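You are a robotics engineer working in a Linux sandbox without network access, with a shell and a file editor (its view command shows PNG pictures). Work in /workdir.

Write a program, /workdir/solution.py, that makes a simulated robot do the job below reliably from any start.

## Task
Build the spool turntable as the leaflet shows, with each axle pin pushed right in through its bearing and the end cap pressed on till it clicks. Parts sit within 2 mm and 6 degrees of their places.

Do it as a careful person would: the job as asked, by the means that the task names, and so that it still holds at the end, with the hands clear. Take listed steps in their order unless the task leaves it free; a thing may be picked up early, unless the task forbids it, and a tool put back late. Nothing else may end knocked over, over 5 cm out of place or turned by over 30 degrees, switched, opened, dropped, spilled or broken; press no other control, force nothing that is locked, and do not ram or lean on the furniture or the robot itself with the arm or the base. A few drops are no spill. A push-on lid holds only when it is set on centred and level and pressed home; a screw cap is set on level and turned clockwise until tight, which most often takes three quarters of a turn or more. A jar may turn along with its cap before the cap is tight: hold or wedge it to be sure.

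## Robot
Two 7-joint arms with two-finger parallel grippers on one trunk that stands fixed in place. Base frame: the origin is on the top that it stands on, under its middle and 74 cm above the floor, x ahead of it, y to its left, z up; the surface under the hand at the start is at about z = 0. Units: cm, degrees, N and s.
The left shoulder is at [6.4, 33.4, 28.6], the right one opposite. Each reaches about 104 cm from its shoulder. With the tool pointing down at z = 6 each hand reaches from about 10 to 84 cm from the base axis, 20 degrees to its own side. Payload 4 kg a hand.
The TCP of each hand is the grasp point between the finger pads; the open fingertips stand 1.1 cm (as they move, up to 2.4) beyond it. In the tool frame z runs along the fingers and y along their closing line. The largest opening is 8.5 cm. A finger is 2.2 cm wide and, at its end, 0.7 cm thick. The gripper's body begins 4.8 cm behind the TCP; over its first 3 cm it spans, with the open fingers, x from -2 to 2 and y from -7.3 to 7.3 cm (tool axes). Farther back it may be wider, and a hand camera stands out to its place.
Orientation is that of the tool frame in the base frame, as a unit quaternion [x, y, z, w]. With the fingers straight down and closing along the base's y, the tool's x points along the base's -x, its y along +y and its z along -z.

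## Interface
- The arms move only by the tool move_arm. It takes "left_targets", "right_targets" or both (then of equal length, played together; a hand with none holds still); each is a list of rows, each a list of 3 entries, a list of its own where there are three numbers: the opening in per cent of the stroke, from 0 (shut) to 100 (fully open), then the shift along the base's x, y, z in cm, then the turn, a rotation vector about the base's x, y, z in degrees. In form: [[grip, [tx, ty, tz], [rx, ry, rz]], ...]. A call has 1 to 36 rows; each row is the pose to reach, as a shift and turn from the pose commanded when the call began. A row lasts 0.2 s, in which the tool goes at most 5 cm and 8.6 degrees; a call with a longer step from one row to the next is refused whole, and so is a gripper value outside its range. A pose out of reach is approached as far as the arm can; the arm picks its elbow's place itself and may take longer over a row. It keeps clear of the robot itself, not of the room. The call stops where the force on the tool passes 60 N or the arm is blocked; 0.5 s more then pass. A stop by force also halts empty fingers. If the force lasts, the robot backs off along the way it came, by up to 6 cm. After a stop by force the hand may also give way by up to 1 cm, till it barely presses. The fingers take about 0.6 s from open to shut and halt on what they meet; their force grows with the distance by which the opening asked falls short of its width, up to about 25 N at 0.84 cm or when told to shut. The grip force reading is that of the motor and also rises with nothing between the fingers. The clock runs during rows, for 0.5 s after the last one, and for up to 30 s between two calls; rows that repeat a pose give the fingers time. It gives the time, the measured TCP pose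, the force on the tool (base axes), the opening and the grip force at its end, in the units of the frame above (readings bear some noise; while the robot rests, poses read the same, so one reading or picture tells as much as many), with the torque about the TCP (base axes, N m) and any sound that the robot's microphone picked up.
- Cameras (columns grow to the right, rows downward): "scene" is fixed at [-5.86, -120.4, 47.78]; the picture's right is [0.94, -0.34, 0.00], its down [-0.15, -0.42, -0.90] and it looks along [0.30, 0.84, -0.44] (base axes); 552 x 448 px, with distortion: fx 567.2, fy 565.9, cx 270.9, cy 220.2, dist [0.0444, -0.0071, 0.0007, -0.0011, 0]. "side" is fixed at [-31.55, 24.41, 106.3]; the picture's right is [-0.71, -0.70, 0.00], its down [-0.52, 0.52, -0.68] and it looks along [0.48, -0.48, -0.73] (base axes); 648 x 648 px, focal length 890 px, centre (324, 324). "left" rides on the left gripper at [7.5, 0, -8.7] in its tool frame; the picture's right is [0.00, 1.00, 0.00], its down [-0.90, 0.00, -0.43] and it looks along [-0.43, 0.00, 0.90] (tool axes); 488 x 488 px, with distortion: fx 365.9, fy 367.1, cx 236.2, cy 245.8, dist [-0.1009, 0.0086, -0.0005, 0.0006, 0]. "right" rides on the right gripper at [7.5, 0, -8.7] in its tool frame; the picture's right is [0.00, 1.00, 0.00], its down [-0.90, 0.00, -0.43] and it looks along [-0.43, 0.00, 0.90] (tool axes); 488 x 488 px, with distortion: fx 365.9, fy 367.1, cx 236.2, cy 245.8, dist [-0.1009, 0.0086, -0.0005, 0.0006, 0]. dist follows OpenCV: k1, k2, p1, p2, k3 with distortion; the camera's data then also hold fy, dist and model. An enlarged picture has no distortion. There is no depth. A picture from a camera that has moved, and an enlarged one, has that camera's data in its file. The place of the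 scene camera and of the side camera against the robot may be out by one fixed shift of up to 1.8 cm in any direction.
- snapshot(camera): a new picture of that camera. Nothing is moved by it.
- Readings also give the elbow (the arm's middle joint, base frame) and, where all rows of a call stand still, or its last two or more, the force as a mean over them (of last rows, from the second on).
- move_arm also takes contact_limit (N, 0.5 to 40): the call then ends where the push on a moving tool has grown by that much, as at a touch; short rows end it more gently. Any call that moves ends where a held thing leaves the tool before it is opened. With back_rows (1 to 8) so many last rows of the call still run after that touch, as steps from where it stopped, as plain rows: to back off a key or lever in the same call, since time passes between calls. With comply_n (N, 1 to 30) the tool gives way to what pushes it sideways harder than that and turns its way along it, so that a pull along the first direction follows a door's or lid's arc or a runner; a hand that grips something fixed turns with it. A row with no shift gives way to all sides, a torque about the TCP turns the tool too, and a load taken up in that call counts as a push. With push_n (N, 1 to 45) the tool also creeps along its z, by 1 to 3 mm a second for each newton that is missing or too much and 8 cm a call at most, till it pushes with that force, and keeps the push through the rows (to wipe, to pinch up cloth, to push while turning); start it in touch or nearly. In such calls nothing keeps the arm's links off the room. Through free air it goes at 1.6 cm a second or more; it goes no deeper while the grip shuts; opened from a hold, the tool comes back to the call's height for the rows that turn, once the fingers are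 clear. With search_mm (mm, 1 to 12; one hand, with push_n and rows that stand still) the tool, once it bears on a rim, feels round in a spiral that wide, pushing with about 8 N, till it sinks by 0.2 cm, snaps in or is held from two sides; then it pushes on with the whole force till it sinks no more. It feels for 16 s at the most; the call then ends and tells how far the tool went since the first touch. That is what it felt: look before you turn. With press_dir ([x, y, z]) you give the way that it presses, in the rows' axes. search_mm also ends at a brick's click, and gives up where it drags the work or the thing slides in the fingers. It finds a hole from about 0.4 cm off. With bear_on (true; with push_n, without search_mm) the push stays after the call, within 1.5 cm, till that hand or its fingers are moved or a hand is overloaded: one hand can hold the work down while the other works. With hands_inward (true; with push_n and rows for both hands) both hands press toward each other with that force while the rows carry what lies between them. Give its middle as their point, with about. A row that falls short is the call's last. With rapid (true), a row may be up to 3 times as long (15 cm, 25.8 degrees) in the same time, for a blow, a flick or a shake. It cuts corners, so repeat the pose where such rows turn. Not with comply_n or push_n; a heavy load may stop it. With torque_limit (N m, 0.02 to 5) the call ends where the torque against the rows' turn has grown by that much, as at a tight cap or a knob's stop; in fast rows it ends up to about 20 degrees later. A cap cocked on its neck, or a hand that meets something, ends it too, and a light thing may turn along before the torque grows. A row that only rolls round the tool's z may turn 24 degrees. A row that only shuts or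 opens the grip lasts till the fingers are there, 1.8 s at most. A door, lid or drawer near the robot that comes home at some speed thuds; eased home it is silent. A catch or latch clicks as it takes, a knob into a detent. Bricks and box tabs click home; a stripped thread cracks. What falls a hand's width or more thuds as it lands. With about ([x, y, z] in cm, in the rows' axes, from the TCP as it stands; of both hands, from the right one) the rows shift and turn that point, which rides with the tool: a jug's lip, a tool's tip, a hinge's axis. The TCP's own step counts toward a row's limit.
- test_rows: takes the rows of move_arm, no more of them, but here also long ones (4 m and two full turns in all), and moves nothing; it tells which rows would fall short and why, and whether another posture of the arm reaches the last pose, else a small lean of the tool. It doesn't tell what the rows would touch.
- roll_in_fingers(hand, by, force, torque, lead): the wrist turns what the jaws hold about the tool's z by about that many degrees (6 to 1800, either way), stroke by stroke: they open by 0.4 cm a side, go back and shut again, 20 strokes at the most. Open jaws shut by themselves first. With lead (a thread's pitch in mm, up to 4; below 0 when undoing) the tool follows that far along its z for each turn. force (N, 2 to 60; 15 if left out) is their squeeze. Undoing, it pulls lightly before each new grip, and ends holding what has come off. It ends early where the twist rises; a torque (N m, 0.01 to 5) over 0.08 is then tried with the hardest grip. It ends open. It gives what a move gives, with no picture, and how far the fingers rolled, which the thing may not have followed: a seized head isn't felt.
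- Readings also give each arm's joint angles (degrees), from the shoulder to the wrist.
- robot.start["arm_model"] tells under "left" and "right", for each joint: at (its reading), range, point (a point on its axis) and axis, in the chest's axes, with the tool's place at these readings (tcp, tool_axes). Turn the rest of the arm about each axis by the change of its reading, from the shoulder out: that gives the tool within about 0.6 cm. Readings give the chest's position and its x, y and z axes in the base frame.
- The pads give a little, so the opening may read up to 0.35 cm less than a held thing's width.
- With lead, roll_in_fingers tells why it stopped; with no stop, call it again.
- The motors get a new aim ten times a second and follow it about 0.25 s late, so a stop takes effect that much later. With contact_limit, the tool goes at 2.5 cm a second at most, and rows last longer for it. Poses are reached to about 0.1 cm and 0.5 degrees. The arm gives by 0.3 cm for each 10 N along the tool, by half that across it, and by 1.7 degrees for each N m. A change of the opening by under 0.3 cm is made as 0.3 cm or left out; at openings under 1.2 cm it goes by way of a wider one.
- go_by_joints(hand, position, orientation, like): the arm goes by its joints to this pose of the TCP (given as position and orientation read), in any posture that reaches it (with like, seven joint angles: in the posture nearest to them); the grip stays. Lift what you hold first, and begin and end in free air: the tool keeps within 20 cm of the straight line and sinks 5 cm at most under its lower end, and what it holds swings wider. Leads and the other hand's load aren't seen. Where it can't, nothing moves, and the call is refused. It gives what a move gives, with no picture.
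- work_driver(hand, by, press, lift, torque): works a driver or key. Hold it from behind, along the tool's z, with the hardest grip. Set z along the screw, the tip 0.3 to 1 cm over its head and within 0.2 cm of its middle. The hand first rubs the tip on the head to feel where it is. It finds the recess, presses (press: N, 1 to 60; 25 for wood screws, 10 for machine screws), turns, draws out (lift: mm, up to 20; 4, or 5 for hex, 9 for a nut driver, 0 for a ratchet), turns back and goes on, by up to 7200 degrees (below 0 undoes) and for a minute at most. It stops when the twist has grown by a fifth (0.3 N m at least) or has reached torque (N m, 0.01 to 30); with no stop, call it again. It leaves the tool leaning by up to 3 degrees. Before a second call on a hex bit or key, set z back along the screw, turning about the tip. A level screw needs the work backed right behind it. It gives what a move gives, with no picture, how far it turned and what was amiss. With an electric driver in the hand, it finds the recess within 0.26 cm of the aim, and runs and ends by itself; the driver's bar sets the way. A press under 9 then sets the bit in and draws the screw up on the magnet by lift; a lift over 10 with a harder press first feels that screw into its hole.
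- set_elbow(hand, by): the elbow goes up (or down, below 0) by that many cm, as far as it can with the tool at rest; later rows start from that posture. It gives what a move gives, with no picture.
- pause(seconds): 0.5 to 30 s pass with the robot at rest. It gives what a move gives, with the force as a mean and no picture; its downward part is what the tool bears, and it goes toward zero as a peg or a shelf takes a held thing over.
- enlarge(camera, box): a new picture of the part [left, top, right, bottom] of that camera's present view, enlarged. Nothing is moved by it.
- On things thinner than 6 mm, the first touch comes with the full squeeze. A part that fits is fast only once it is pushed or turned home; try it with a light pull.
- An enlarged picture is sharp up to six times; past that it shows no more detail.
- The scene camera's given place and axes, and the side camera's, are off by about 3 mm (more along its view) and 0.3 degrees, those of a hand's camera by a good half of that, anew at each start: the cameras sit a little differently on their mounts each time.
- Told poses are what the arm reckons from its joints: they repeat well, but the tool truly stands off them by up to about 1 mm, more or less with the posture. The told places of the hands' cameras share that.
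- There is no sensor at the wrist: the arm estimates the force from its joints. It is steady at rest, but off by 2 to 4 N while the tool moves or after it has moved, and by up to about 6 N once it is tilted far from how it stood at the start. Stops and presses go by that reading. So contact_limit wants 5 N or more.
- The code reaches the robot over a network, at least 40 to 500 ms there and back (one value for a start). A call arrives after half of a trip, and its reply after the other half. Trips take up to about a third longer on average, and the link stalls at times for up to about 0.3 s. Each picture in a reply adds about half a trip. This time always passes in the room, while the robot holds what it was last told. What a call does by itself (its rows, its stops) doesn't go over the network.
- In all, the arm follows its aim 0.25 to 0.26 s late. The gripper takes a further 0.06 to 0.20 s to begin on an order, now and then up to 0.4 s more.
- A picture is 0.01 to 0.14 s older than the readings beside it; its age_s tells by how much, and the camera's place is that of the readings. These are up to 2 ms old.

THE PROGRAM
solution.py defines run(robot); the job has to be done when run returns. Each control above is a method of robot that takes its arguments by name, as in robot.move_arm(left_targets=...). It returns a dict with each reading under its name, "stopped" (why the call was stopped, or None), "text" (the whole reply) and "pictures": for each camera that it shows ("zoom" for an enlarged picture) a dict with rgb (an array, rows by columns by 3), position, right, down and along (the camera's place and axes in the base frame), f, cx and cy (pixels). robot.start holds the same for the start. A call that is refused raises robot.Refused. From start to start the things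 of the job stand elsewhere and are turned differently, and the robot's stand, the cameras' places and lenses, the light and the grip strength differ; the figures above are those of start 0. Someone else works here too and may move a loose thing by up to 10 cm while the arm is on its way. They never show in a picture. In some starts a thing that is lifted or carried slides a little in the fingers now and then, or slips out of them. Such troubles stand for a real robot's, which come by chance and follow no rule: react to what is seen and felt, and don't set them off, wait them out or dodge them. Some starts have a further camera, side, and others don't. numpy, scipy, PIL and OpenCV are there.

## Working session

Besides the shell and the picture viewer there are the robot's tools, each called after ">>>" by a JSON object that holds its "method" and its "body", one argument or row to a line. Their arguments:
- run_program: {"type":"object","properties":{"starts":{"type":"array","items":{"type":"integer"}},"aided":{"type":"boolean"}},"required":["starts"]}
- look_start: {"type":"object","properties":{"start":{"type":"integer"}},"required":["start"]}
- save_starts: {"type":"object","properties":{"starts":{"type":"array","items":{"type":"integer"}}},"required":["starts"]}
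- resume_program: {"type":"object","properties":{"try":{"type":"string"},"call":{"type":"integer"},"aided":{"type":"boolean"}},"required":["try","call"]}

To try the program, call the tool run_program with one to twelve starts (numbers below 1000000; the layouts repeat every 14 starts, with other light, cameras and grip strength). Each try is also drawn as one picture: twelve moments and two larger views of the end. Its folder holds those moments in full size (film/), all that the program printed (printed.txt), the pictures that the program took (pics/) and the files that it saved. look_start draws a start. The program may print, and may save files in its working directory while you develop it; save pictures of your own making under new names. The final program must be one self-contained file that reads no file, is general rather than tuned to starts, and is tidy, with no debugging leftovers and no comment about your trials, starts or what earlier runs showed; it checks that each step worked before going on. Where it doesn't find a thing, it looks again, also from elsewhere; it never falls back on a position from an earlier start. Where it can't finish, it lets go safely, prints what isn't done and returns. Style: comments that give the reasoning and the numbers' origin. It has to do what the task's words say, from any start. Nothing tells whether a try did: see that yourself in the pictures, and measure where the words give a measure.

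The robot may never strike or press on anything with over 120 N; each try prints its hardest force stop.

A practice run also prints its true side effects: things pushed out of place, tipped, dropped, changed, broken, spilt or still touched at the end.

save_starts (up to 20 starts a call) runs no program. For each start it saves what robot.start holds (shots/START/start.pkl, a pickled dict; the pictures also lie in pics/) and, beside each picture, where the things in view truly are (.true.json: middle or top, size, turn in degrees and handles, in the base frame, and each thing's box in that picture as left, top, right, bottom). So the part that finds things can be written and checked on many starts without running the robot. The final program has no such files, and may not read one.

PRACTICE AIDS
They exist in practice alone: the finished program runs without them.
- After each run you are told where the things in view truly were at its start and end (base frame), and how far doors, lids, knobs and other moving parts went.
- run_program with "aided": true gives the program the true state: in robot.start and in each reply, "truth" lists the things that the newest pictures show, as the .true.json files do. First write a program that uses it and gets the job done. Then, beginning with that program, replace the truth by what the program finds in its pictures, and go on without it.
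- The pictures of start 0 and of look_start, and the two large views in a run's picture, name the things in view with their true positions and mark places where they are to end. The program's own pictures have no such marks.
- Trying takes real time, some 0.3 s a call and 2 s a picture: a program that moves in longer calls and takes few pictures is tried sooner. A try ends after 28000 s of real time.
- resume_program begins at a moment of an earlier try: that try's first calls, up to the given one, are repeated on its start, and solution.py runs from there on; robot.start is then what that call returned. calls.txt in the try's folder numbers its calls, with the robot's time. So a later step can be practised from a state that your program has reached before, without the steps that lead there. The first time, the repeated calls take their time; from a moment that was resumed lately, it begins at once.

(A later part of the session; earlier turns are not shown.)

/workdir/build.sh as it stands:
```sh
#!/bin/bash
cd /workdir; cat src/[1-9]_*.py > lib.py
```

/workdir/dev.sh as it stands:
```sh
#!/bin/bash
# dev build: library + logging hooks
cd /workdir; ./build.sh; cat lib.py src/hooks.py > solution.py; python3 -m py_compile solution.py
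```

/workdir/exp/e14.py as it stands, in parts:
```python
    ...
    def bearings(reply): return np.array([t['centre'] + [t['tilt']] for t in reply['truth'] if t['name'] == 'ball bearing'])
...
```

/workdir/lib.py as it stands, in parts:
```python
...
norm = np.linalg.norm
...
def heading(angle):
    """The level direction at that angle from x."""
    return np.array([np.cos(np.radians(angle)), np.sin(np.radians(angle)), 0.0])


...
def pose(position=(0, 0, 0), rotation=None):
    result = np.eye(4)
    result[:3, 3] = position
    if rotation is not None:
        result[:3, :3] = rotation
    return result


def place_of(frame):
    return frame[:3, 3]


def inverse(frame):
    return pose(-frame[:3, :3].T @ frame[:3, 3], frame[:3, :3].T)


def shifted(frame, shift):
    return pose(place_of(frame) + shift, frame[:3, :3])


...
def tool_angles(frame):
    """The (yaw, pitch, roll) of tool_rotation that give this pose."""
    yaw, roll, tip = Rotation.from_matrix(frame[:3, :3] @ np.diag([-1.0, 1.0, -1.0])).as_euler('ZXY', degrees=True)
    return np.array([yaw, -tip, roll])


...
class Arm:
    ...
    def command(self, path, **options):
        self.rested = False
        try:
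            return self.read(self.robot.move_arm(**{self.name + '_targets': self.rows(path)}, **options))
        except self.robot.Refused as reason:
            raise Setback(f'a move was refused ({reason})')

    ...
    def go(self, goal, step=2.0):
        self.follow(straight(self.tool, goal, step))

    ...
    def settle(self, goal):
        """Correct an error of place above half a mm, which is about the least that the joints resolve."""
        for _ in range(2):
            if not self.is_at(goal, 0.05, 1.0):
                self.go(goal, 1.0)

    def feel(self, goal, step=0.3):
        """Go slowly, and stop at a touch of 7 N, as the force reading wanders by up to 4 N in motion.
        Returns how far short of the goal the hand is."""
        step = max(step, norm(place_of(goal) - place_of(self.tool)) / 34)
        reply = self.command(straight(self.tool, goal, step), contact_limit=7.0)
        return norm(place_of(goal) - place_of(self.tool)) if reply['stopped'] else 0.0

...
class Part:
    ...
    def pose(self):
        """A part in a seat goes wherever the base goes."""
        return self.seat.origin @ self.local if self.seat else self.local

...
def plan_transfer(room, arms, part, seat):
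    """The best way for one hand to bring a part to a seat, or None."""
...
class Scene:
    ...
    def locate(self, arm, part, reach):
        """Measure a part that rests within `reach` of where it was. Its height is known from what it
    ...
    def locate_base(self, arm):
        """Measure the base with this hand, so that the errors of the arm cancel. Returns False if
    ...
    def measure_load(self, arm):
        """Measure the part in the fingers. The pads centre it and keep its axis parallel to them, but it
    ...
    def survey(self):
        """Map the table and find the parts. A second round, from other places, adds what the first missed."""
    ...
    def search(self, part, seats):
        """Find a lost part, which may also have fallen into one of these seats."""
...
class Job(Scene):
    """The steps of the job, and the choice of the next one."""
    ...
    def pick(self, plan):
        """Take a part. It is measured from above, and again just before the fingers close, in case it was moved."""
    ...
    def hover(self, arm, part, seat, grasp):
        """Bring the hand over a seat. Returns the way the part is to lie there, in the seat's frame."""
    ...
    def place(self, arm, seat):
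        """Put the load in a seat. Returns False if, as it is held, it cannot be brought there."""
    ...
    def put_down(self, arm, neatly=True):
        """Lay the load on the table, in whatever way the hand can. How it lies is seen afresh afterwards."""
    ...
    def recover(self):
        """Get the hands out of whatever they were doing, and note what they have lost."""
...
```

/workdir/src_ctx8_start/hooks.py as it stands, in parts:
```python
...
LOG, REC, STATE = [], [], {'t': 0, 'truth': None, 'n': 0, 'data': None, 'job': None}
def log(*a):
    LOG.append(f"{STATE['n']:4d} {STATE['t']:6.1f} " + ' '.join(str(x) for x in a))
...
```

```bash
cd /workdir; cat > exp/e16.py <<'EOF'
def work(job):
    job.survey()
    def truth(name):
        return np.array(min((t for t in STATE['truth'] if t['name'] == name), key=lambda t: norm(np.array(t['centre'][:2]) - job.base.pose[:2, 3]))['centre'])
    for part, seat, name in ((job.bearings[-1], job.steps[2][0], 'ball bearing'), (job.cap, job.steps[4][0], 'end cap')):
        for attempt in range(3):
            try:
                for p in job.room.parts:
                    if not p.found: job.search(p, [])
                plan = plan_transfer(job.room, job.arms, part, seat)
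                arm = plan.arm
                job.pick(plan)
                spin = job.hover(arm, part, seat, arm.grasp)
                job.locate_base(arm)
                out = norm(seat.way_out)
                def tool(above): return shifted(seat.pose @ spin @ inverse(arm.grasp), (out - 0.4 + above) * Z)
                trials = [('A', r, a) for r in (0, 0.05, 0.1, 0.15) for a in (0, 90, 180, 270)] + [('B', r, a) for r in (0.12, 0.22) for a in (0, 120, 240)]
                line = []
                for mode, r, a in trials:
                    arm.go(tool(0.4), 0.7)
                    job.measure_load(arm); job.locate(arm, job.base, 0.8)
                    shift = r * heading(a)
                    arm.settle(shifted(tool(0.4), shift))
                    est = (place_of(part.pose) - place_of(job.base.pose))[:2]
                    b0 = truth('turntable base'); t0 = STATE['t']
                    if mode == 'A':
                        short = arm.feel(shifted(tool(-0.5), shift))
                        res = f'{short:.1f}'
                    else:
                        reply = arm.command([arm.tool] * 2, push_n=8, search_mm=3, press_dir=[0, 0, -1])
                        res = f"z{part.pose[2, 3]:.2f} {STATE['t'] - t0:.0f}s"
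                    b1 = truth('turntable base')
                    log('TRIAL', part.kind, mode, r, a, 'est', est, 'res', res, 'base moved', (b1 - b0)[:2], 'T', truth(name))
                    arm.go(shifted(arm.tool, (tool(0.4)[2, 3] - arm.tool[2, 3]) * Z), 0.5)
                    line.append(f'{mode}{r}:{res}')
                print(part.kind, arm.name, tool_angles(arm.tool).round(), ' '.join(line))
                arm.go(tool(2), 1)
                job.put_down(arm) if part is job.cap else job.place(arm, seat)
                break
            except Setback as e:
                print('setback', e); job.recover()
                for arm in job.arms:
                    if arm.load: job.put_down(arm)
Job.work = work
EOF
./build.sh; cat lib.py src/hooks.py exp/e16.py > solution.py; python3 -m py_compile solution.py
```

```text
(no output)
```

>>> {"method": "run_program", "body": {
  "starts": [43,44,46,51],
  "aided": true
}}

```text
start 43: the program ran to its end; ended at 1284 s after 904 calls; force stops 0; side effects: none; picture: runs/034_start43/film.png
truly, at the start (base frame, cm): turntable base middle [28.0, -30.8, 3.0], turned 118.0 degrees; ball bearing middle [28.9, -9.8, 1.5], turned 0.0 degrees; axle pin middle [17.6, -18.2, 0.7], turned 146.0 degrees; ball bearing middle [28.9, -13.8, 1.5], turned 0.0 degrees; axle pin middle [1.5, -21.8, 0.7], turned 151.0 degrees; ball bearing middle [28.9, -17.8, 1.5], turned 0.0 degrees; axle pin middle [6.9, -13.7, 0.7], turned -153.0 degrees; ball bearing middle [29.0, -6.4, 1.6], turned -90.0 degrees; platter middle [28.9, -49.6, 1.1], turned -12.0 degrees; end cap middle [16.5, -56.6, 0.8], turned 154.0 degrees; leaflet middle [49.5, -36.9, 13.3], turned -90.0 degrees; clogged hot end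 middle [20.9, 14.9, 1.5], turned -90.0 degrees; clamp nut middle [25.3, 30.6, 7.0], turned -90.0 degrees; leaflet middle [48.9, 32.0, 13.3], turned -90.0 degrees; fan shroud middle [22.8, 32.0, 5.0], turned -90.0 degrees; new hot end middle [20.9, 32.0, 4.4], turned -90.0 degrees
truly, at the end (base frame, cm): turntable base middle [28.2, -28.1, 3.0], turned 143.0 degrees; ball bearing middle [28.9, -9.8, 1.5], turned 0.0 degrees; axle pin middle [17.6, -18.2, 0.7], turned 146.0 degrees; ball bearing middle [28.9, -13.8, 1.5], turned 0.0 degrees; axle pin middle [1.5, -21.8, 0.7], turned 151.0 degrees; ball bearing middle [28.9, -17.8, 1.5], turned 0.0 degrees; axle pin middle [6.9, -13.7, 0.7], turned -153.0 degrees; ball bearing middle [37.7, -2.9, 0.4], turned 1.0 degrees; platter middle [28.9, -49.6, 1.1], turned -12.0 degrees; end cap middle [44.0, -3.2, 0.8], turned 154.0 degrees; scrap tray middle [23.0, 52.0, 1.3], turned -87.0 degrees; clamp nut middle [25.3, 30.6, 7.0], turned -90.0 degrees; leaflet middle [48.9, 32.0, 13.3], turned -90.0 degrees; fan shroud middle [22.8, 32.0, 5.0], turned -90.0 degrees; new hot end middle [20.9, 32.0, 4.4], turned -90.0 degrees
bearing left [35.  2.  0.] A0:0.0 A0:0.4 A0:0.3 A0:0.0 A0.05:0.0 A0.05:0.0 A0.05:0.0 A0.05:0.0 A0.1:0.0 A0.1:0.0 A0.1:0.0 A0.1:0.5 A0.15:0.5 A0.15:0.0 A0.15:0.0 A0.15:0.5 B0.12:z3.19 5s B0.12:z2.57 12s B0.12:z3.12 7s B0.22:z3.12 6s B0.22:z3.19 4s B0.22:z3.16 7s
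setback the bearing stuck 3.1 cm short of its place
setback the bearing in the fingers is unclear
bearing left [-134.    3.   -0.] A0:0.0 A0:0.0 A0:0.4 A0:0.0 A0.05:0.0 A0.05:0.0 A0.05:0.0 A0.05:0.0 A0.1:0.4 A0.1:0.0 A0.1:0.0 A0.1:0.5 A0.15:0.4 A0.15:0.0 A0.15:0.6 A0.15:0.6 B0.12:z3.20 5s B0.12:z2.47 11s B0.12:z3.15 6s B0.22:z3.19 5s B0.22:z3.17 4s B0.22:z3.12 9s
setback the bearing stuck 3.0 cm short of its place
cap right [-150.   -1.    1.] A0:0.0 A0:0.0 A0:0.0 A0:0.0 A0.05:0.0 A0.05:0.0 A0.05:0.0 A0.05:0.0 A0.1:0.0 A0.1:0.0 A0.1:0.2 A0.1:0.0 A0.15:0.5 A0.15:0.4 A0.15:0.0 A0.15:0.3 B0.12:z5.78 19s B0.12:z5.79 18s B0.12:z5.77 19s B0.22:z5.81 5s B0.22:z5.82 4s B0.22:z5.84 4s
The turntable is built.
calls 904 t 1283.6 pics 235 cpu 107

start 44: the program ran to its end; ended at 766 s after 540 calls; force stops 0; side effects: none; picture: runs/034_start44/film.png
truly, at the start (base frame, cm): turntable base middle [25.7, -22.5, 3.0], turned 112.0 degrees; ball bearing middle [28.9, -4.8, 1.5], turned 0.0 degrees; ball bearing middle [28.9, -8.8, 1.5], turned 0.0 degrees; axle pin middle [1.0, -17.5, 0.7], turned -141.0 degrees; ball bearing middle [28.9, -12.8, 1.5], turned 0.0 degrees; axle pin middle [17.4, -0.4, 0.7], turned 165.0 degrees; ball bearing middle [29.0, -1.4, 1.6], turned -90.0 degrees; platter middle [15.2, -52.8, 1.1], turned -169.0 degrees; end cap middle [12.8, -26.8, 0.8], turned -71.0 degrees; leaflet middle [49.4, -30.3, 13.3], turned -85.0 degrees; clogged hot end middle [20.9, 19.9, 1.5], turned -90.0 degrees
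truly, at the end (base frame, cm): turntable base middle [24.9, -22.2, 3.0], turned 101.0 degrees; ball bearing middle [28.9, -4.8, 1.5], turned 0.0 degrees; axle pin middle [11.8, -15.6, 0.7], turned -155.0 degrees; ball bearing middle [28.9, -8.8, 1.5], turned 0.0 degrees; axle pin middle [1.0, -17.5, 0.7], turned -141.0 degrees; ball bearing middle [28.9, -12.8, 1.5], turned 0.0 degrees; axle pin middle [17.4, -0.4, 0.7], turned 165.0 degrees; ball bearing middle [35.9, 1.8, 0.4], turned -74.0 degrees; platter middle [15.2, -52.8, 1.1], turned -169.0 degrees; end cap middle [12.8, -26.8, 0.8], turned -71.0 degrees; clogged hot end middle [20.9, 19.9, 1.5], turned -90.0 degrees; leaflet middle [49.4, -30.3, 13.3], turned -85.0 degrees; leaflet middle [48.9, 37.0, 13.3], turned -90.0 degrees
setback the bearing in the fingers is unclear
bearing left [52. 26. -1.] A0:0.0 A0:0.0 A0:0.0 A0:0.0 A0.05:0.0 A0.05:0.0 A0.05:0.0 A0.05:0.0 A0.1:0.6 A0.1:0.0 A0.1:0.0 A0.1:0.0 A0.15:0.5 A0.15:0.0 A0.15:0.0 A0.15:0.5 B0.12:z3.19 5s B0.12:z2.55 14s B0.12:z3.13 5s B0.22:z3.12 6s B0.22:z5.74 9s B0.22:z6.48 13s
setback the left arm fell short
Traceback (most recent call last):
  File "solution.py", line 2207, in run
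    try: _run(Spy(robot))
         ~~~~^^^^^^^^^^^^
  File "solution.py", line 2121, in run
    job.work()
    ~~~~~~~~^^
  File "solution.py", line 2223, in work
    arm = plan.arm
          ^^^^^^^^
AttributeError: 'NoneType' object has no attribute 'arm'

calls 540 t 766.0 pics 152 cpu 124

start 46: the program ran to its end; ended at 1050 s after 883 calls; force stops 0; side effects: none; picture: runs/034_start46/film.png
truly, at the start (base frame, cm): turntable base middle [19.6, -27.1, 3.0], turned -78.0 degrees; ball bearing middle [28.9, -4.8, 1.5], turned 0.0 degrees; axle pin middle [8.4, -17.3, 0.7], turned -148.0 degrees; ball bearing middle [28.9, -8.8, 1.5], turned 0.0 degrees; axle pin middle [14.0, -8.9, 0.7], turned 156.0 degrees; ball bearing middle [28.9, -12.8, 1.5], turned 0.0 degrees; axle pin middle [23.9, 1.6, 0.7], turned -164.0 degrees; ball bearing middle [29.0, -1.4, 1.6], turned -90.0 degrees; platter middle [21.3, -48.4, 1.1], turned 4.0 degrees; end cap middle [9.4, -42.3, 0.8], turned 134.0 degrees; leaflet middle [48.6, -21.5, 13.3], turned -89.0 degrees; clogged hot end middle [20.9, 19.9, 1.5], turned -90.0 degrees
truly, at the end (base frame, cm): turntable base middle [19.1, -25.3, 3.0], turned -77.0 degrees; ball bearing middle [28.9, -4.8, 1.5], turned 0.0 degrees; axle pin middle [8.4, -17.3, 0.7], turned -148.0 degrees; ball bearing middle [28.9, -8.8, 1.5], turned 0.0 degrees; axle pin middle [14.0, -8.9, 0.7], turned 156.0 degrees; ball bearing middle [28.9, -12.8, 1.5], turned 0.0 degrees; axle pin middle [23.9, 1.6, 0.7], turned -164.0 degrees; ball bearing middle [21.4, -5.9, 0.4], turned -42.0 degrees; platter middle [21.3, -48.4, 1.1], turned 4.0 degrees; end cap middle [29.0, 7.1, 0.8], turned 165.0 degrees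; scrap tray middle [23.0, 57.0, 1.3], turned -87.0 degrees; clamp nut middle [25.3, 35.6, 7.0], turned -90.0 degrees; leaflet middle [48.9, 37.0, 13.3], turned -90.0 degrees; fan shroud middle [22.8, 37.0, 5.0], turned -90.0 degrees; new hot end middle [20.9, 37.0, 4.4], turned -90.0 degrees
setback the bearing in the fingers is unclear
bearing left [-23.   3.   0.] A0:0.0 A0:0.0 A0:0.0 A0:0.4 A0.05:0.4 A0.05:0.0 A0.05:0.0 A0.05:0.4 A0.1:0.4 A0.1:0.0 A0.1:0.0 A0.1:0.4 A0.15:0.5 A0.15:0.0 A0.15:0.4 A0.15:0.5 B0.12:z3.19 5s B0.12:z2.06 14s B0.12:z3.20 5s B0.22:z3.16 6s B0.22:z3.16 4s B0.22:z3.15 7s
setback the bearing stuck 3.1 cm short of its place
setback the bearing in the fingers is unclear
cap right [142.  33.   0.] A0:0.4 A0:0.0 A0:0.0 A0:0.3 A0.05:0.0 A0.05:0.4 A0.05:0.5 A0.05:0.0 A0.1:0.4 A0.1:0.4 A0.1:0.4 A0.1:0.0 A0.15:0.4 A0.15:0.5 A0.15:0.4 A0.15:0.3 B0.12:z5.91 3s B0.12:z5.89 4s B0.12:z5.87 4s B0.22:z5.91 3s B0.22:z5.91 6s B0.22:z5.91 4s
The turntable is built.
calls 883 t 1050.2 pics 233 cpu 121

start 51: the program ran to its end; ended at 870 s after 768 calls; force stops 0; side effects: none; picture: runs/034_start51/film.png
truly, at the start (base frame, cm): turntable base middle [28.4, -39.8, 3.0], turned 145.0 degrees; ball bearing middle [28.9, -14.8, 1.5], turned 0.0 degrees; axle pin middle [15.8, -32.4, 0.7], turned 156.0 degrees; ball bearing middle [28.9, -18.8, 1.5], turned 0.0 degrees; axle pin middle [19.0, -24.9, 0.7], turned -170.0 degrees; ball bearing middle [28.9, -22.8, 1.5], turned 0.0 degrees; axle pin middle [13.0, -12.7, 0.7], turned -165.0 degrees; ball bearing middle [29.0, -11.4, 1.6], turned -90.0 degrees; platter middle [6.1, -62.6, 1.1], turned 17.0 degrees; end cap middle [15.1, -45.2, 0.8], turned 122.0 degrees; leaflet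 middle [50.1, -35.3, 13.3], turned -93.0 degrees; clogged hot end middle [20.9, 9.9, 1.5], turned -90.0 degrees; leaflet middle [48.9, 27.0, 13.3], turned -90.0 degrees
truly, at the end (base frame, cm): turntable base middle [25.9, -39.5, 3.0], turned 145.0 degrees; ball bearing middle [28.9, -14.8, 1.5], turned 0.0 degrees; axle pin middle [15.8, -32.4, 0.7], turned 156.0 degrees; ball bearing middle [28.9, -18.8, 1.5], turned 0.0 degrees; axle pin middle [19.0, -24.9, 0.7], turned -170.0 degrees; ball bearing middle [28.9, -22.8, 1.5], turned 0.0 degrees; axle pin middle [13.0, -12.7, 0.7], turned -165.0 degrees; ball bearing middle [34.5, -4.9, 0.4], turned 175.0 degrees; platter middle [6.1, -62.6, 1.1], turned 17.0 degrees; end cap middle [29.1, -2.1, 0.8], turned 145.0 degrees; leaflet middle [48.9, 27.0, 13.3], turned -90.0 degrees
setback the bearing in the fingers is unclear
setback the bearing in the fingers is unclear
setback the bearing in the fingers is unclear
cap right [116.  20.  -0.] A0:0.0 A0:0.3 A0:0.0 A0:0.0 A0.05:0.0 A0.05:0.0 A0.05:0.0 A0.05:0.0 A0.1:0.0 A0.1:0.3 A0.1:0.3 A0.1:0.0 A0.15:0.4 A0.15:0.4 A0.15:0.4 A0.15:0.4 B0.12:z5.83 18s B0.12:z5.86 3s B0.12:z5.86 4s B0.22:z5.86 3s B0.22:z5.85 4s B0.22:z5.85 4s
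The turntable is built.
calls 768 t 869.5 pics 202 cpu 88
```

```bash
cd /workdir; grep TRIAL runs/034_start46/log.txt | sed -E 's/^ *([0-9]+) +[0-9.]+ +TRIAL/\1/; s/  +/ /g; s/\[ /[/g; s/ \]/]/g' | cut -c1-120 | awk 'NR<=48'
```

```text
95 bearing A 0 0 est [-0.04 -0.02] res 0.0 base moved [-0.1 0.] T [19.6 -27.1 5.8]
101 bearing A 0 90 est [-0. 0.03] res 0.4 base moved [0. 0.] T [19.6 -27.2 6.2]
109 bearing A 0 180 est [0.06 0.08] res 0.0 base moved [0. -0.1] T [19.4 -27.2 5.9]
117 bearing A 0 270 est [-0.11 -0.06] res 0.0 base moved [0.1 0.1] T [19.5 -27.1 5.8]
125 bearing A 0.05 0 est [0.05 -0.01] res 0.3 base moved [0. 0.] T [19.5 -27.1 6.2]
132 bearing A 0.05 90 est [0.03 0.07] res 0.0 base moved [-0.1 0.2] T [19.4 -26.9 5.7]
139 bearing A 0.05 180 est [-0.05 -0.05] res 0.0 base moved [0. 0.] T [19.3 -26.9 5.7]
147 bearing A 0.05 270 est [-0.07 -0.06] res 0.4 base moved [0. 0.] T [19.4 -26.9 6.2]
155 bearing A 0.1 0 est [0.11 -0.05] res 0.4 base moved [0. 0.] T [19.4 -27. 6.2]
163 bearing A 0.1 90 est [0.04 0.09] res 0.0 base moved [0. 0.] T [19.3 -26.9 5.7]
171 bearing A 0.1 180 est [-0.11 -0.02] res 0.4 base moved [-0.1 0.] T [19.2 -26.9 6.2]
178 bearing A 0.1 270 est [0.03 -0.1] res 0.4 base moved [0. 0.] T [19.2 -26.9 6.2]
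185 bearing A 0.15 0 est [0.14 0.02] res 0.5 base moved [0. 0.] T [19.4 -27. 6.3]
193 bearing A 0.15 90 est [0.07 0.24] res 0.0 base moved [0. 0.1] T [19.2 -26.8 5.8]
200 bearing A 0.15 180 est [-0.17 -0.01] res 0.6 base moved [0. 0.] T [19. -26.8 6.4]
208 bearing A 0.15 270 est [0.07 -0.21] res 0.0 base moved [0. 0.] T [19.2 -26.9 6.2]
216 bearing B 0.12 0 est [0.18 0.04] res z3.20 5s base moved [0.1 0.] T [19.3 -26.8 3.2]
223 bearing B 0.12 120 est [-0.08 0.09] res z2.19 19s base moved [0.8 0.6] T [20.2 -26.2 3.2]
277 bearing A 0 0 est [0.03 0.02] res 0.0 base moved [0. 0.] T [20.1 -26.1 5.7]
283 bearing A 0 90 est [-0.02 0.01] res 0.0 base moved [0. 0.] T [20. -26.1 5.8]
291 bearing A 0 180 est [-0.02 -0.01] res 0.0 base moved [0.1 0.] T [20.1 -26.1 5.8]
298 bearing A 0 270 est [0.02 -0.02] res 0.4 base moved [0. 0.] T [20.1 -26.1 6.2]
306 bearing A 0.05 0 est [-0.01 -0.03] res 0.4 base moved [0. 0.] T [20.1 -26.1 6.2]
314 bearing A 0.05 90 est [-0.01 0.03] res 0.0 base moved [0. 0.1] T [20.1 -26. 5.8]
322 bearing A 0.05 180 est [-0.09 -0.04] res 0.0 base moved [0. 0.] T [20.1 -26. 5.8]
330 bearing A 0.05 270 est [0.12 0.] res 0.4 base moved [0. 0.] T [20.1 -26. 6.2]
337 bearing A 0.1 0 est [0.09 -0.02] res 0.4 base moved [0. 0.] T [20.2 -25.9 6.2]
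345 bearing A 0.1 90 est [-0.03 0.1] res 0.0 base moved [0.1 0.2] T [20.2 -25.7 5.7]
353 bearing A 0.1 180 est [-0.01 0.06] res 0.0 base moved [-0.1 -0.1] T [20.1 -25.8 5.8]
360 bearing A 0.1 270 est [0.02 -0.07] res 0.4 base moved [0. 0.] T [20.2 -25.9 6.2]
367 bearing A 0.15 0 est [0.14 -0.] res 0.5 base moved [0. 0.] T [20.2 -25.8 6.3]
375 bearing A 0.15 90 est [0.06 0.2] res 0.0 base moved [0. 0.1] T [20.1 -25.7 5.8]
383 bearing A 0.15 180 est [-0.13 -0.02] res 0.4 base moved [0. 0.] T [20.1 -25.7 6.2]
391 bearing A 0.15 270 est [0.02 -0.2] res 0.5 base moved [0. 0.] T [20.1 -25.8 6.3]
399 bearing B 0.12 0 est [0.09 0.06] res z3.19 5s base moved [0.2 0.] T [20.3 -25.7 3.2]
407 bearing B 0.12 120 est [-0.11 0.13] res z2.06 14s base moved [-0.5 -0.2] T [19.8 -25.9 3.2]
416 bearing B 0.12 240 est [-0.07 -0.05] res z3.20 5s base moved [-0.1 0.] T [19.7 -25.9 3.2]
423 bearing B 0.22 0 est [0.24 0.02] res z3.16 6s base moved [0. 0.2] T [19.8 -25.7 3.2]
431 bearing B 0.22 120 est [-0.13 0.28] res z3.16 4s base moved [-0.1 0.2] T [19.6 -25.5 3.2]
439 bearing B 0.22 240 est [-0.13 -0.17] res z3.15 7s base moved [0.1 0.1] T [19.7 -25.4 3.2]
494 bearing A 0 0 est [-0. 0.01] res 0.0 base moved [0. 0.] T [19.8 -25.2 5.7]
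501 bearing A 0 90 est [-0.02 -0.03] res 0.0 base moved [0. 0.] T [19.8 -25.2 5.8]
508 bearing A 0 180 est [0.02 -0.02] res 0.0 base moved [0. 0.1] T [19.8 -25.2 5.8]
516 bearing A 0 270 est [0.02 -0.03] res 0.4 base moved [0. 0.] T [19.8 -25.2 6.2]
524 bearing A 0.05 0 est [0.03 0.01] res 0.0 base moved [0.1 0.] T [19.9 -25.1 5.8]
532 bearing A 0.05 90 est [0.07 0.] res 0.0 base moved [0. 0.1] T [19.9 -25. 5.7]
539 bearing A 0.05 180 est [-0.07 0.02] res 0.0 base moved [-0.1 0.] T [19.8 -25.1 5.8]
547 bearing A 0.05 270 est [0. -0.1] res 0.4 base moved [0. 0.] T [19.8 -25.1 6.2]
```

```bash
cd /workdir; grep -h -B1 "TRIAL.* B " runs/034_start4[34]/log.txt | grep -v "^--" | sed -E 's/^ *([0-9]+) +[0-9.]+ +/\1 /; s/  +/ /g; s/\[ /[/g; s/ \]/]/g; s/ q \[[^]]*\]//' | cut -c1-330 | awk 'NR<=12 || NR>24'
```

```text
218 mv l 2 [28.24 -29.95 4.72] [35 2 0] F [-0.6 -0.2 1.9] w 2.18 stopped in row 2 (left hand): it sank and bears again, or is held from two sides; the commanded pose is now the measured one the left tool went since the first touch: [-0.05, 0.22, -3.15] | stopped in row 2 (left hand): it sank and bears again, or is held from two 
218 TRIAL bearing B 0.12 0 est [0.11 -0.02] res z3.19 5s base moved [0.1 0.2] T [28.2 -29.9 3.2]
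225 mv l 2 [27.75 -29.8 4.08] [34 2 0] F [0.3 -1.3 0.7] w 2.18 stopped in row 2 (left hand): it sank and bears again, or is held from two sides; the commanded pose is now the measured one the left tool went since the first touch: [-0.51, 0.09, -0.62] | stopped in row 2 (left hand): it sank and bears again, or is held from two si
225 TRIAL bearing B 0.12 120 est [-0.04 0.06] res z2.57 12s base moved [-0.5 0.2] T [27.8 -29.8 3.2]
234 mv l 2 [28.03 -29.73 4.02] [35 2 0] F [-0.5 -0.6 2.3] w 2.18 stopped in row 2 (left hand): it sank and bears again, or is held from two sides; the commanded pose is now the measured one the left tool went since the first touch: [0.28, 0.28, -3.25] | stopped in row 2 (left hand): it sank and bears again, or is held from two s
234 TRIAL bearing B 0.12 240 est [-0.07 -0.23] res z3.12 7s base moved [0.2 0.1] T [28. -29.7 3.2]
242 mv l 2 [27.96 -29.56 3.95] [35 2 0] F [0.8 -1. 0.3] w 2.18 stopped in row 2 (left hand): it sank and bears again, or is held from two sides; the commanded pose is now the measured one the left tool went since the first touch: [-0.35, 0.19, -3.26] | stopped in row 2 (left hand): it sank and bears again, or is held from two si
242 TRIAL bearing B 0.22 0 est [0.22 0.05] res z3.12 6s base moved [-0.1 0.2] T [28. -29.5 3.2]
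250 mv l 2 [27.86 -29.45 3.93] [34 3 0] F [-0.3 -0.8 0.7] w 2.18 stopped in row 2 (left hand): it sank and bears again, or is held from two sides; the commanded pose is now the measured one the left tool went since the first touch: [-0.07, 0.11, -3.04] | stopped in row 2 (left hand): it sank and bears again, or is held from two 
250 TRIAL bearing B 0.22 120 est [-0.07 0.18] res z3.19 4s base moved [-0.1 0.2] T [27.9 -29.4 3.2]
258 mv l 2 [28.03 -29.25 3.91] [35 3 0] F [-1. -2. 0.7] w 2.18 stopped in row 2 (left hand): it sank and bears again, or is held from two sides; the commanded pose is now the measured one the left tool went since the first touch: [0.25, 0.43, -3.21] | stopped in row 2 (left hand): it sank and bears again, or is held from two sid
258 TRIAL bearing B 0.22 240 est [-0.11 -0.15] res z3.16 7s base moved [0.1 0.2] T [28.1 -29.3 3.2]
651 mv l 2 [27.81 -27.72 4.44] [-133 2 0] F [0.3 -0.6 0.4] w 2.18 stopped in row 2 (left hand): it sank and bears again, or is held from two sides; the commanded pose is now the measured one the left tool went since the first touch: [-0.19, 0.08, -3.08] | stopped in row 2 (left hand): it sank and bears again, or is held from two
651 TRIAL bearing B 0.22 120 est [-0.11 0.17] res z3.17 4s base moved [-0.2 0.1] T [27.6 -27.9 3.2]
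659 mv l 2 [27.81 -27.67 4.36] [-134 3 -1] F [0.6 -1. 0.7] w 2.18 stopped in row 2 (left hand): it sank and bears again, or is held from two sides; the commanded pose is now the measured one the left tool went since the first touch: [0.14, 0.43, -3.28] | stopped in row 2 (left hand): it sank and bears again, or is held from two 
659 TRIAL bearing B 0.22 240 est [-0.23 -0.18] res z3.12 9s base moved [0. 0.1] T [27.6 -27.8 3.2]
846 mv r 2 [28.41 -27.86 7.84] [-169 5 0] F [-4.2 2.5 8.4] w 2.21 the right tool went since the first touch: [0.15, -0.08, -0.05]
846 TRIAL cap B 0.12 0 est [0.05 -0.01] res z5.78 19s base moved [0.3 0.] T [28.2 -27.9 5.9]
854 mv r 2 [28.58 -27.91 7.82] [-162 3 1] F [-0.3 -3.2 6.3] w 2.21 the right tool went since the first touch: [0.0, -0.04, -0.03]
854 TRIAL cap B 0.12 120 est [-0.16 0.] res z5.79 18s base moved [0. -0.1] T [28.4 -28. 5.9]
862 mv r 2 [28.58 -27.83 7.76] [-158 2 1] F [-2.7 -0.3 10.2] w 2.21 the right tool went since the first touch: [0.05, 0.04, -0.03]
862 TRIAL cap B 0.12 240 est [-0.12 -0.09] res z5.77 19s base moved [-0.1 -0.1] T [28.4 -27.9 5.9]
869 mv r 2 [28.64 -27.85 7.76] [-150 1 1] F [0. -0.8 1.2] w 2.21 stopped in row 2 (right hand): it sank and bears again, or is held from two sides; the commanded pose is now the measured one the right tool went since the first touch: [-0.32, -0.03, -0.89] | stopped in row 2 (right hand): it sank and bears again, or is held from 
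869 TRIAL cap B 0.22 0 est [0.16 0.01] res z5.81 5s base moved [-0.1 -0.1] T [28.5 -27.9 5.9]
877 mv r 2 [28.46 -27.85 7.76] [-150 -1 1] F [0.2 -0.7 1.] w 2.21 stopped in row 2 (right hand): it sank and bears again, or is held from two sides; the commanded pose is now the measured one the right tool went since the first touch: [-0.04, -0.23, -0.87] | stopped in row 2 (right hand): it sank and bears again, or is held from
877 TRIAL cap B 0.22 120 est [-0.14 0.22] res z5.82 4s base moved [-0.1 0.1] T [28.4 -27.9 5.9]
885 mv r 2 [28.26 -28.03 7.75] [-150 -1 1] F [1.8 0.2 0.] w 2.21 stopped in row 2 (right hand): it sank and bears again, or is held from two sides; the commanded pose is now the measured one the right tool went since the first touch: [-0.09, -0.05, -0.75] | stopped in row 2 (right hand): it sank and bears again, or is held from 
885 TRIAL cap B 0.22 240 est [-0.21 -0.21] res z5.84 4s base moved [-0.2 -0.2] T [28.2 -28.1 5.9]
218 mv l 2 [25.3 -22.31 4.43] [4 6 -1] F [0.2 -0.3 2.7] w 2.18 stopped in row 2 (left hand): it sank and bears again, or is held from two sides; the commanded pose is now the measured one the left tool went since the first touch: [-0.03, 0.04, -3.19] | stopped in row 2 (left hand): it sank and bears again, or is held from two si
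218 TRIAL bearing B 0.12 0 est [0.15 -0.01] res z3.07 6s base moved [0. 0.] T [25.4 -22.3 3.2]
225 mv l 2 [24.85 -22.5 3.73] [3 6 -2] F [-0.7 -0.6 1.6] w 2.18 stopped in row 2 (left hand): it sank and bears again, or is held from two sides; the commanded pose is now the measured one the left tool went since the first touch: [-0.4, -0.24, -0.67] | stopped in row 2 (left hand): it sank and bears again, or is held from two s
225 TRIAL bearing B 0.12 120 est [-0.06 0.09] res z2.52 10s base moved [-0.4 -0.2] T [25. -22.5 3.2]
234 mv l 2 [24.85 -22.74 3.6] [2 7 -2] F [-0.1 0.6 3.1] w 2.18 stopped in row 2 (left hand): it sank and bears again, or is held from two sides; the commanded pose is now the measured one the left tool went since the first touch: [-0.03, -0.05, -3.28] | stopped in row 2 (left hand): it sank and bears again, or is held from two s
234 TRIAL bearing B 0.12 240 est [0.06 -0.16] res z3.09 7s base moved [0. -0.1] T [25. -22.7 3.2]
242 mv l 2 [25.5 -22.64 5.78] [1 7 -2] F [0.7 -0.7 1.8] w 2.18 stopped in row 2 (left hand): it sank and bears again, or is held from two sides; the commanded pose is now the measured one the left tool went since the first touch: [0.33, 0.18, -1.01] | stopped in row 2 (left hand): it sank and bears again, or is held from two sid
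242 TRIAL bearing B 0.22 0 est [0.23 -0.03] res z5.39 7s base moved [-0.2 0.] T [25.6 -22.6 5.8]
409 mv l 2 [24.8 -21.91 5.24] [55 -4 -1] F [-1.9 -0.1 1.9] w 2.21 stopped in row 2 (left hand): it sank and bears again, or is held from two sides; the commanded pose is now the measured one the left tool went since the first touch: [0.02, 0.11, -3.1] | stopped in row 2 (left hand): it sank and bears again, or is held from two s
409 TRIAL bearing B 0.12 0 est [0.1 -0.] res z3.19 5s base moved [0.1 0.1] T [24.8 -22. 3.2]
417 mv l 2 [25.16 -21.92 4.57] [53 -3 -1] F [-1.3 2.4 3.1] w 2.18 stopped in row 2 (left hand): it sank and bears again, or is held from two sides; the commanded pose is now the measured one the left tool went since the first touch: [0.44, -0.09, -0.64] | stopped in row 2 (left hand): it sank and bears again, or is held from two
417 TRIAL bearing B 0.12 120 est [-0.06 0.14] res z2.55 14s base moved [0.2 -0.1] T [25.1 -22.1 3.2]
424 mv l 2 [25.11 -21.92 4.51] [53 -3 -1] F [-0.6 0.9 2.7] w 2.18 stopped in row 2 (left hand): it sank and bears again, or is held from two sides; the commanded pose is now the measured one the left tool went since the first touch: [-0.02, 0.06, -3.13] | stopped in row 2 (left hand): it sank and bears again, or is held from two
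424 TRIAL bearing B 0.12 240 est [-0.07 -0.09] res z3.13 5s base moved [0. 0.] T [25. -22.1 3.2]
432 mv l 2 [25.03 -21.91 4.4] [52 -3 -1] F [-0.2 -0.3 3.2] w 2.18 stopped in row 2 (left hand): it sank and bears again, or is held from two sides; the commanded pose is now the measured one the left tool went since the first touch: [-0.37, 0.13, -3.27] | stopped in row 2 (left hand): it sank and bears again, or is held from two
432 TRIAL bearing B 0.22 0 est [0.19 0.02] res z3.12 6s base moved [-0.1 0.] T [24.9 -22.1 3.2]
440 mv l 2 [25.32 -21.63 6.94] [51 -3 -1] F [-1.4 0.2 2.8] w 2.18 stopped in row 2 (left hand): it sank and bears again, or is held from two sides; the commanded pose is now the measured one the left tool went since the first touch: [0.29, 0.08, -0.63] | stopped in row 2 (left hand): it sank and bears again, or is held from two 
440 TRIAL bearing B 0.22 120 est [-0.07 0.27] res z5.74 9s base moved [0. -0.1] T [25.1 -21.9 6.2]
449 mv l 2 [24.79 -22.37 7.37] [52 26 -1] F [0.8 1.4 3.5] w 2.18 left hand out of reach, approached as far as the arm can: row 1, 2 (row 1: the arm would meet the robot's body; short by 0.0 cm and 0.0 degrees)
449 TRIAL bearing B 0.22 240 est [-0.06 -0.02] res z6.48 13s base moved [0. 0.] T [24.9 -22.3 6.5]
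```

```bash
cd /workdir; ./lg 033_start49 148 180 | cut -c1-200 | sed -E 's/ q \[[^]]*\]//'; echo; grep -B8 -A6 "no way to the pin" runs/033_start42/log.txt | sed -E 's/^ *([0-9]+) +[0-9.]+ +/\1 /; s/  +/ /g' | cut -c1-220
```

```text
149 262 mv l 16 [26.83 -37.43 6.6] [78 -7 0] F [.3 -.4 -.5] w 2.16 
151 264 see#38 locate l base s=.94 L=43 d=[-.01 .02 .01] a=.2 z=-.01 err [.07 .05 -.01] T [27.7, -32.8, 3.0] y109 t0
152 264 see#39 measure_load l bearing s=.88 L=12 d=[-.01 .02 .02] a=.2 z=5.09 err [.06 .01 .09] T [26.7, -37.7, 5.0] y-55 t88
153 267 mv l 1 [26.83 -37.43 6.59] [78 -7 0] F [.1 -.5 -.3] w 2.16 
154 268 mv l 3 feel [26.87 -37.35 5.39] [79 -7 0] F [-.2 -.9 1.1] w 2.16 
156 270 see#40 measure_load l bearing s=.88 L=12 d=[.01 -.02 .04] a=.1 z=3.92 err [0. -.03 .12] T [26.8, -37.6, 3.8] y-55 t88
157 270 see#41 locate l base s=.88 L=34 d=[-.01 -.01 .02] a=.0 z=.00 err [.06 .04 0.] T [27.7, -32.8, 3.0] y109 t0
158 274 mv l 8 feel [26.85 -37.37 3.5] [78 -7 0] F [.5 .2 2.7] w 2.16 stopped in row 8 (left hand): the force on the tool changed by as much as was asked; the commanded pose no
159 276 mv l 4 [26.84 -37.52 5.53] [78 -7 0] F [.8 -.4 -.5] w 2.16 
159 276 !! place the bearing stuck .4 cm short of its place
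159 276 RECOVER 
161 279 PLACE bearing 3 in its fork
163 281 mv l 5 [26.9 -37.38 6.54] [79 -7 0] F [1.1 -1.1 0.] w 2.16 
165 283 see#42 locate l base s=.91 L=43 d=[.03 -.02 -.02] a=.0 z=-.02 err [-.01 .02 -.02] T [27.8, -32.8, 3.0] y109 t0
166 283 see#43 measure_load l bearing s=.88 L=12 d=[-.02 -.09 -.32] a=1.9 z=4.72 err [.02 -.03 .12] T [26.8, -37.7, 4.6] y-7 t91
167 286 mv l 1 [26.79 -37.19 6.53] [79 -9 0] F [1.3 -.3 .4] w 2.16 
168 287 mv l 2 feel [26.98 -37.34 5.72] [79 -9 0] F [-.5 -1.4 1.2] w 2.16 
170 289 see#44 measure_load l bearing s=.87 L=12 d=[.03 .03 .03] a=.1 z=3.94 err [0. -.03 .04] T [26.9, -37.7, 3.9] y-22 t89
171 289 see#45 locate l base s=.88 L=35 d=[-.02 .03 .01] a=.0 z=-.01 err [-.03 .05 -.01] T [27.8, -32.8, 3.0] y109 t0
172 292 mv l 1 [26.92 -37.25 5.72] [79 -9 0] F [.4 -1.2 1.] w 2.16 
173 294 mv l 8 feel [26.88 -37.29 3.49] [79 -9 0] F [-.5 -.7 3.5] w 2.16 
174 296 mv l 2 [26.91 -37.29 3.41] [79 -9 0] F [-1.1 -.2 .7] w 2.81 
175 299 mv l 7 [27.09 -36.5 8.38] [79 -9 0] F [-.8 -.6 1.4] w 2.81 
175 299 INSPECT bearing
177 300 see#46 locate l base s=.93 L=45 d=[-.01 -.01 -.01] a=.1 z=-.01 err [-.04 .04 -.01] T [27.8, -32.8, 3.0] y109 t0
178 300 see#47 inspect l bearing s=.88 L=7 d=[-.02 -.07 .08] a=.3 z=1.68 err [-.04 -.03 .08] T [26.8, -37.7, 1.6] y-10 t90
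178 300 -> misfit bearing 3 in its fork [.08 .07 .52]
178 300 PICK pin left -> axle pin 1 cost .0 at [11.11 -7.64 .73] [161. 0 0.]
180 307 mv l 16 [9.86 -7.14 7.53] [160 0 0] F [1.1 0. .7] w 2.81 

239 see#61 inspect r pin s=0.97 L=6 d=[-0.01 -0.04 -0. ] a=0.9 z=1.62 err [ 0.08 -0.01 0.02] T [22.7, -56.6, 1.6] y84 t92 0.2s
239 -> misfit axle pin 3 [0.04 0. 1.26]
239 PICK pin left -> a spare place cost 0.0 at [ 18.61 -34.02 0.79] [-141. 1. 0.]
241 mv r 22 [ 12.85 -71.34 33.01] [100 0 0] F [ 0.9 -0.9 -0.3] w 4.12 q [-31 17 66 92 -16 81 18] 
242 test left hand would fall short: row 22 (row 22: the arm would meet the other arm; short by 1.3 cm and 1.0 degrees; another posture of the arm reaches the last pose)
244 test left hand would fall short: row 22 (row 22: the arm would meet the other arm; short by 1.5 cm and 2.0 degrees; another posture of the arm reaches the last pose)
245 test left hand would fall short: row 21 (row 21: the arm would meet the other arm; short by 1.9 cm and 1.0 degrees; another posture of the arm reaches the last pose)
246 test left hand would fall short: row 21 (row 21: the arm would meet the other arm; short by 1.3 cm and 1.0 degrees; another posture of the arm reaches the last pose)
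246 !! pick the left hand has no way to the pin
246 RECOVER 
248 PICK pin left -> a spare place cost 0.5 at [ 18.61 -34.02 0.79] [129. 0. 1.]
250 mv l 24 [25.68 9.83 20.54] [158 0 0] F [ 2. 1.4 -0.3] w 4.76 q [ 36 8 -15 119 3 54 -31] 
251 mv l 21 [ 18.85 -33.84 7.56] [129 0 1] F [-0.1 0.2 -0.7] w 4.76 q [ 74 64 -17 43 15 74 -34] 
253 see#62 locate l pin s=0.87 L=11 d=[ 0.11 0.04 -0.02] a=0.3 z=0.77 err [-0.02 -0.06 0.07] T [18.9, -33.8, 0.7] y-141 t90 0.1s
254 mv l 2 [ 18.87 -33.79 5.53] [129 0 1] F [1.1 0.4 1.1] w 4.76 q [ 74 66 -17 44 15 71 -34] 
```

```bash
cd /workdir; ./lg 033_start45 90 101 | cut -c1-200 | sed -E 's/ q \[[^]]*\]//';  ./lg 033_start46 88 98 | cut -c1-200 | sed -E 's/ q \[[^]]*\]//'; echo; ./lg 033_start53 586 645 | grep -v " mv " | cut -c1-200
```

```text
90 132 see#20 locate l base s=.91 L=72 d=[.08 .07 .03] a=.1 z=.05 err [.02 .01 .05] T [22.1, -37.1, 3.0] y-15 t0
91 132 see#21 measure_load l bearing s=.87 L=13 d=[-.01 0 .02] a=.1 z=5.11 err [.05 0 .11] T [18.5, -33.6, 5.0] y3 t88
92 134 mv l 1 [18.63 -33.47 6.52] [134 0 -1] F [-2.7 -.2 -1.4] w 2.16 
93 135 mv l 3 feel [18.64 -33.47 5.37] [134 0 -1] F [-1.8 .3 0.] w 2.16 
95 136 see#22 measure_load l bearing s=.87 L=13 d=[.01 -.02 .01] a=.1 z=3.98 err [.06 -.01 .08] T [18.6, -33.5, 3.9] y5 t88
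96 136 see#23 locate l base s=.90 L=69 d=[.01 -.01 -.01] a=.0 z=.04 err [.03 0. .04] T [22.1, -37.1, 3.0] y-15 t0
97 137 mv l 1 [18.54 -33.51 5.29] [134 0 -1] F [-2.3 1.1 1.2] w 2.16 
98 138 mv l 1 [18.69 -33.5 5.26] [134 0 -1] F [-3.1 0. .8] w 2.16 
99 140 mv l 8 feel [18.65 -33.53 4.84] [134 0 -1] F [-3.8 .5 -1.2] w 2.16 stopped in row 5 (left hand): the force on the tool changed by as much as was asked; the commanded 
100 141 mv l 2 [18.57 -33.5 5.37] [134 0 -1] F [-3. -.1 -2.7] w 2.16 
100 141 !! place the bearing stuck 1.8 cm short of its place
100 141 RECOVER 
88 129 see#21 measure_load l bearing s=.93 L=13 d=[0 -.05 .01] a=1.5 z=5.09 err [-.06 -.05 .09] T [21.2, -22.4, 5.0] y-47 t88
89 130 mv l 1 [21.1 -22.34 6.64] [72 1 -1] F [2.2 -3.2 2.1] w 2.17 
90 131 mv l 3 feel [21.08 -22.34 5.39] [72 1 0] F [2. -2.9 2.7] w 2.17 
92 133 see#22 measure_load l bearing s=.87 L=13 d=[-.01 .03 .04] a=1.6 z=3.90 err [-.02 -.03 .1] T [21.1, -22.3, 3.8] y-22 t90
93 133 see#23 locate l base s=.91 L=68 d=[-.02 -.02 0.] a=.0 z=.00 err [-.04 -.01 0.] T [19.6, -27.1, 3.0] y-78 t0
94 135 mv l 1 [21.13 -22.21 5.41] [72 -1 -1] F [2.3 -3.8 1.9] w 2.17 
95 135 mv l 1 [21.11 -22.39 5.37] [72 0 0] F [2.1 -3.5 1.] w 2.17 
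96 137 mv l 8 feel [21.09 -22.33 4.9] [72 -1 -1] F [1.9 -2.9 1.7] w 2.17 stopped in row 4 (left hand): the force on the tool changed by as much as was asked; the commanded pose
97 138 mv l 2 [21.11 -22.36 5.47] [72 -1 -1] F [2.4 -1.7 1.9] w 2.17 
97 138 !! place the bearing stuck 1.8 cm short of its place
97 138 RECOVER 

586 902 !! place the cap stuck .7 cm short of its place
586 902 RECOVER 
588 905 PUT_DOWN 
588 905 PLACE a spare place
592 911 see#161 measure_load l cap s=.99 L=5 d=[-.02 0 0.] a=.5 z=8.11 err [-.02 -.06 .01] T [22.0, -4.9, 8.1] y103 t1
596 916 see#162 measure_load l cap s=.90 L=5 d=[.02 .01 -.04] a=3.0 z=1.76 err [0 -.08 -.04] T [22.0, -4.9, 1.8] y103 t2
601 924 SEARCH cap
606 930 wide#163 l
607 930 see#164 triangulate l cap s=1.00 L=8 d=[-.16 -.05 .1] a=2.4 z=.85 err [-.06 -.05 .05] T [21.9, -5.0, .8] y102 t0
608 930 see#165 triangulate l cap s=1.00 L=8 d=[-.08 -.05 .11] a=2.3 z=.86 err [-.07 -.05 .06] T [21.9, -5.0, .8] y102 t0
612 937 see#166 triangulate l cap s=1.00 L=8 d=[.06 0 -.04] a=1.9 z=.81 err [0 -.05 .01] T [21.9, -5.0, .8] y102 t0
612 937 PICK cap left -> the end cap cost .0 at [21.9 -5.05 .75] [0. 0. 0.]
616 944 see#167 locate l cap s=1.00 L=8 d=[.04 .02 .02] a=.9 z=.77 err [.04 -.03 -.03] T [21.9, -5.0, .8] y102 t0
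620 949 see#168 locate l cap s=1.00 L=8 d=[-.05 .03 .04] a=.1 z=.81 err [-.01 0. .01] T [21.9, -5.0, .8] y102 t0
624 954 see#169 measure_load l cap s=.88 L=5 d=[.04 .03 -.1] a=3.0 z=2.67 err [.1 -.1 -.03] T [21.9, -4.9, 2.7] y102 t0
624 954 PLACE the end cap
629 967 see#170 locate l platter s=.98 L=51 d=[-.04 .03 .04] a=.8 z=2.73 err [-.07 -.04 .03] T [21.6, -26.0, 3.8] y48 t0
630 967 see#171 measure_load l cap s=.99 L=5 d=[.02 .04 .03] a=2.9 z=8.39 err [-.05 -.12 -.01] T [21.7, -26.0, 8.4] y-13 t3
634 972 see#172 measure_load l cap s=.96 L=5 d=[.03 -.05 .1] a=.2 z=7.29 err [-.12 -.1 -.01] T [21.7, -26.0, 7.3] y-12 t0
635 972 see#173 locate l platter s=.97 L=47 d=[-.01 -.03 .09] a=.3 z=2.78 err [-.07 -.06 .08] T [21.6, -26.0, 3.8] y48 t0
638 977 !! place the cap stuck .7 cm short of its place
638 977 RECOVER 
640 980 PLACE the end cap
642 984 !! place the left arm stopped: stopped in row 17 (left hand): the held thing left the tool; the commanded pose is now the measured one
642 984 RECOVER 
```

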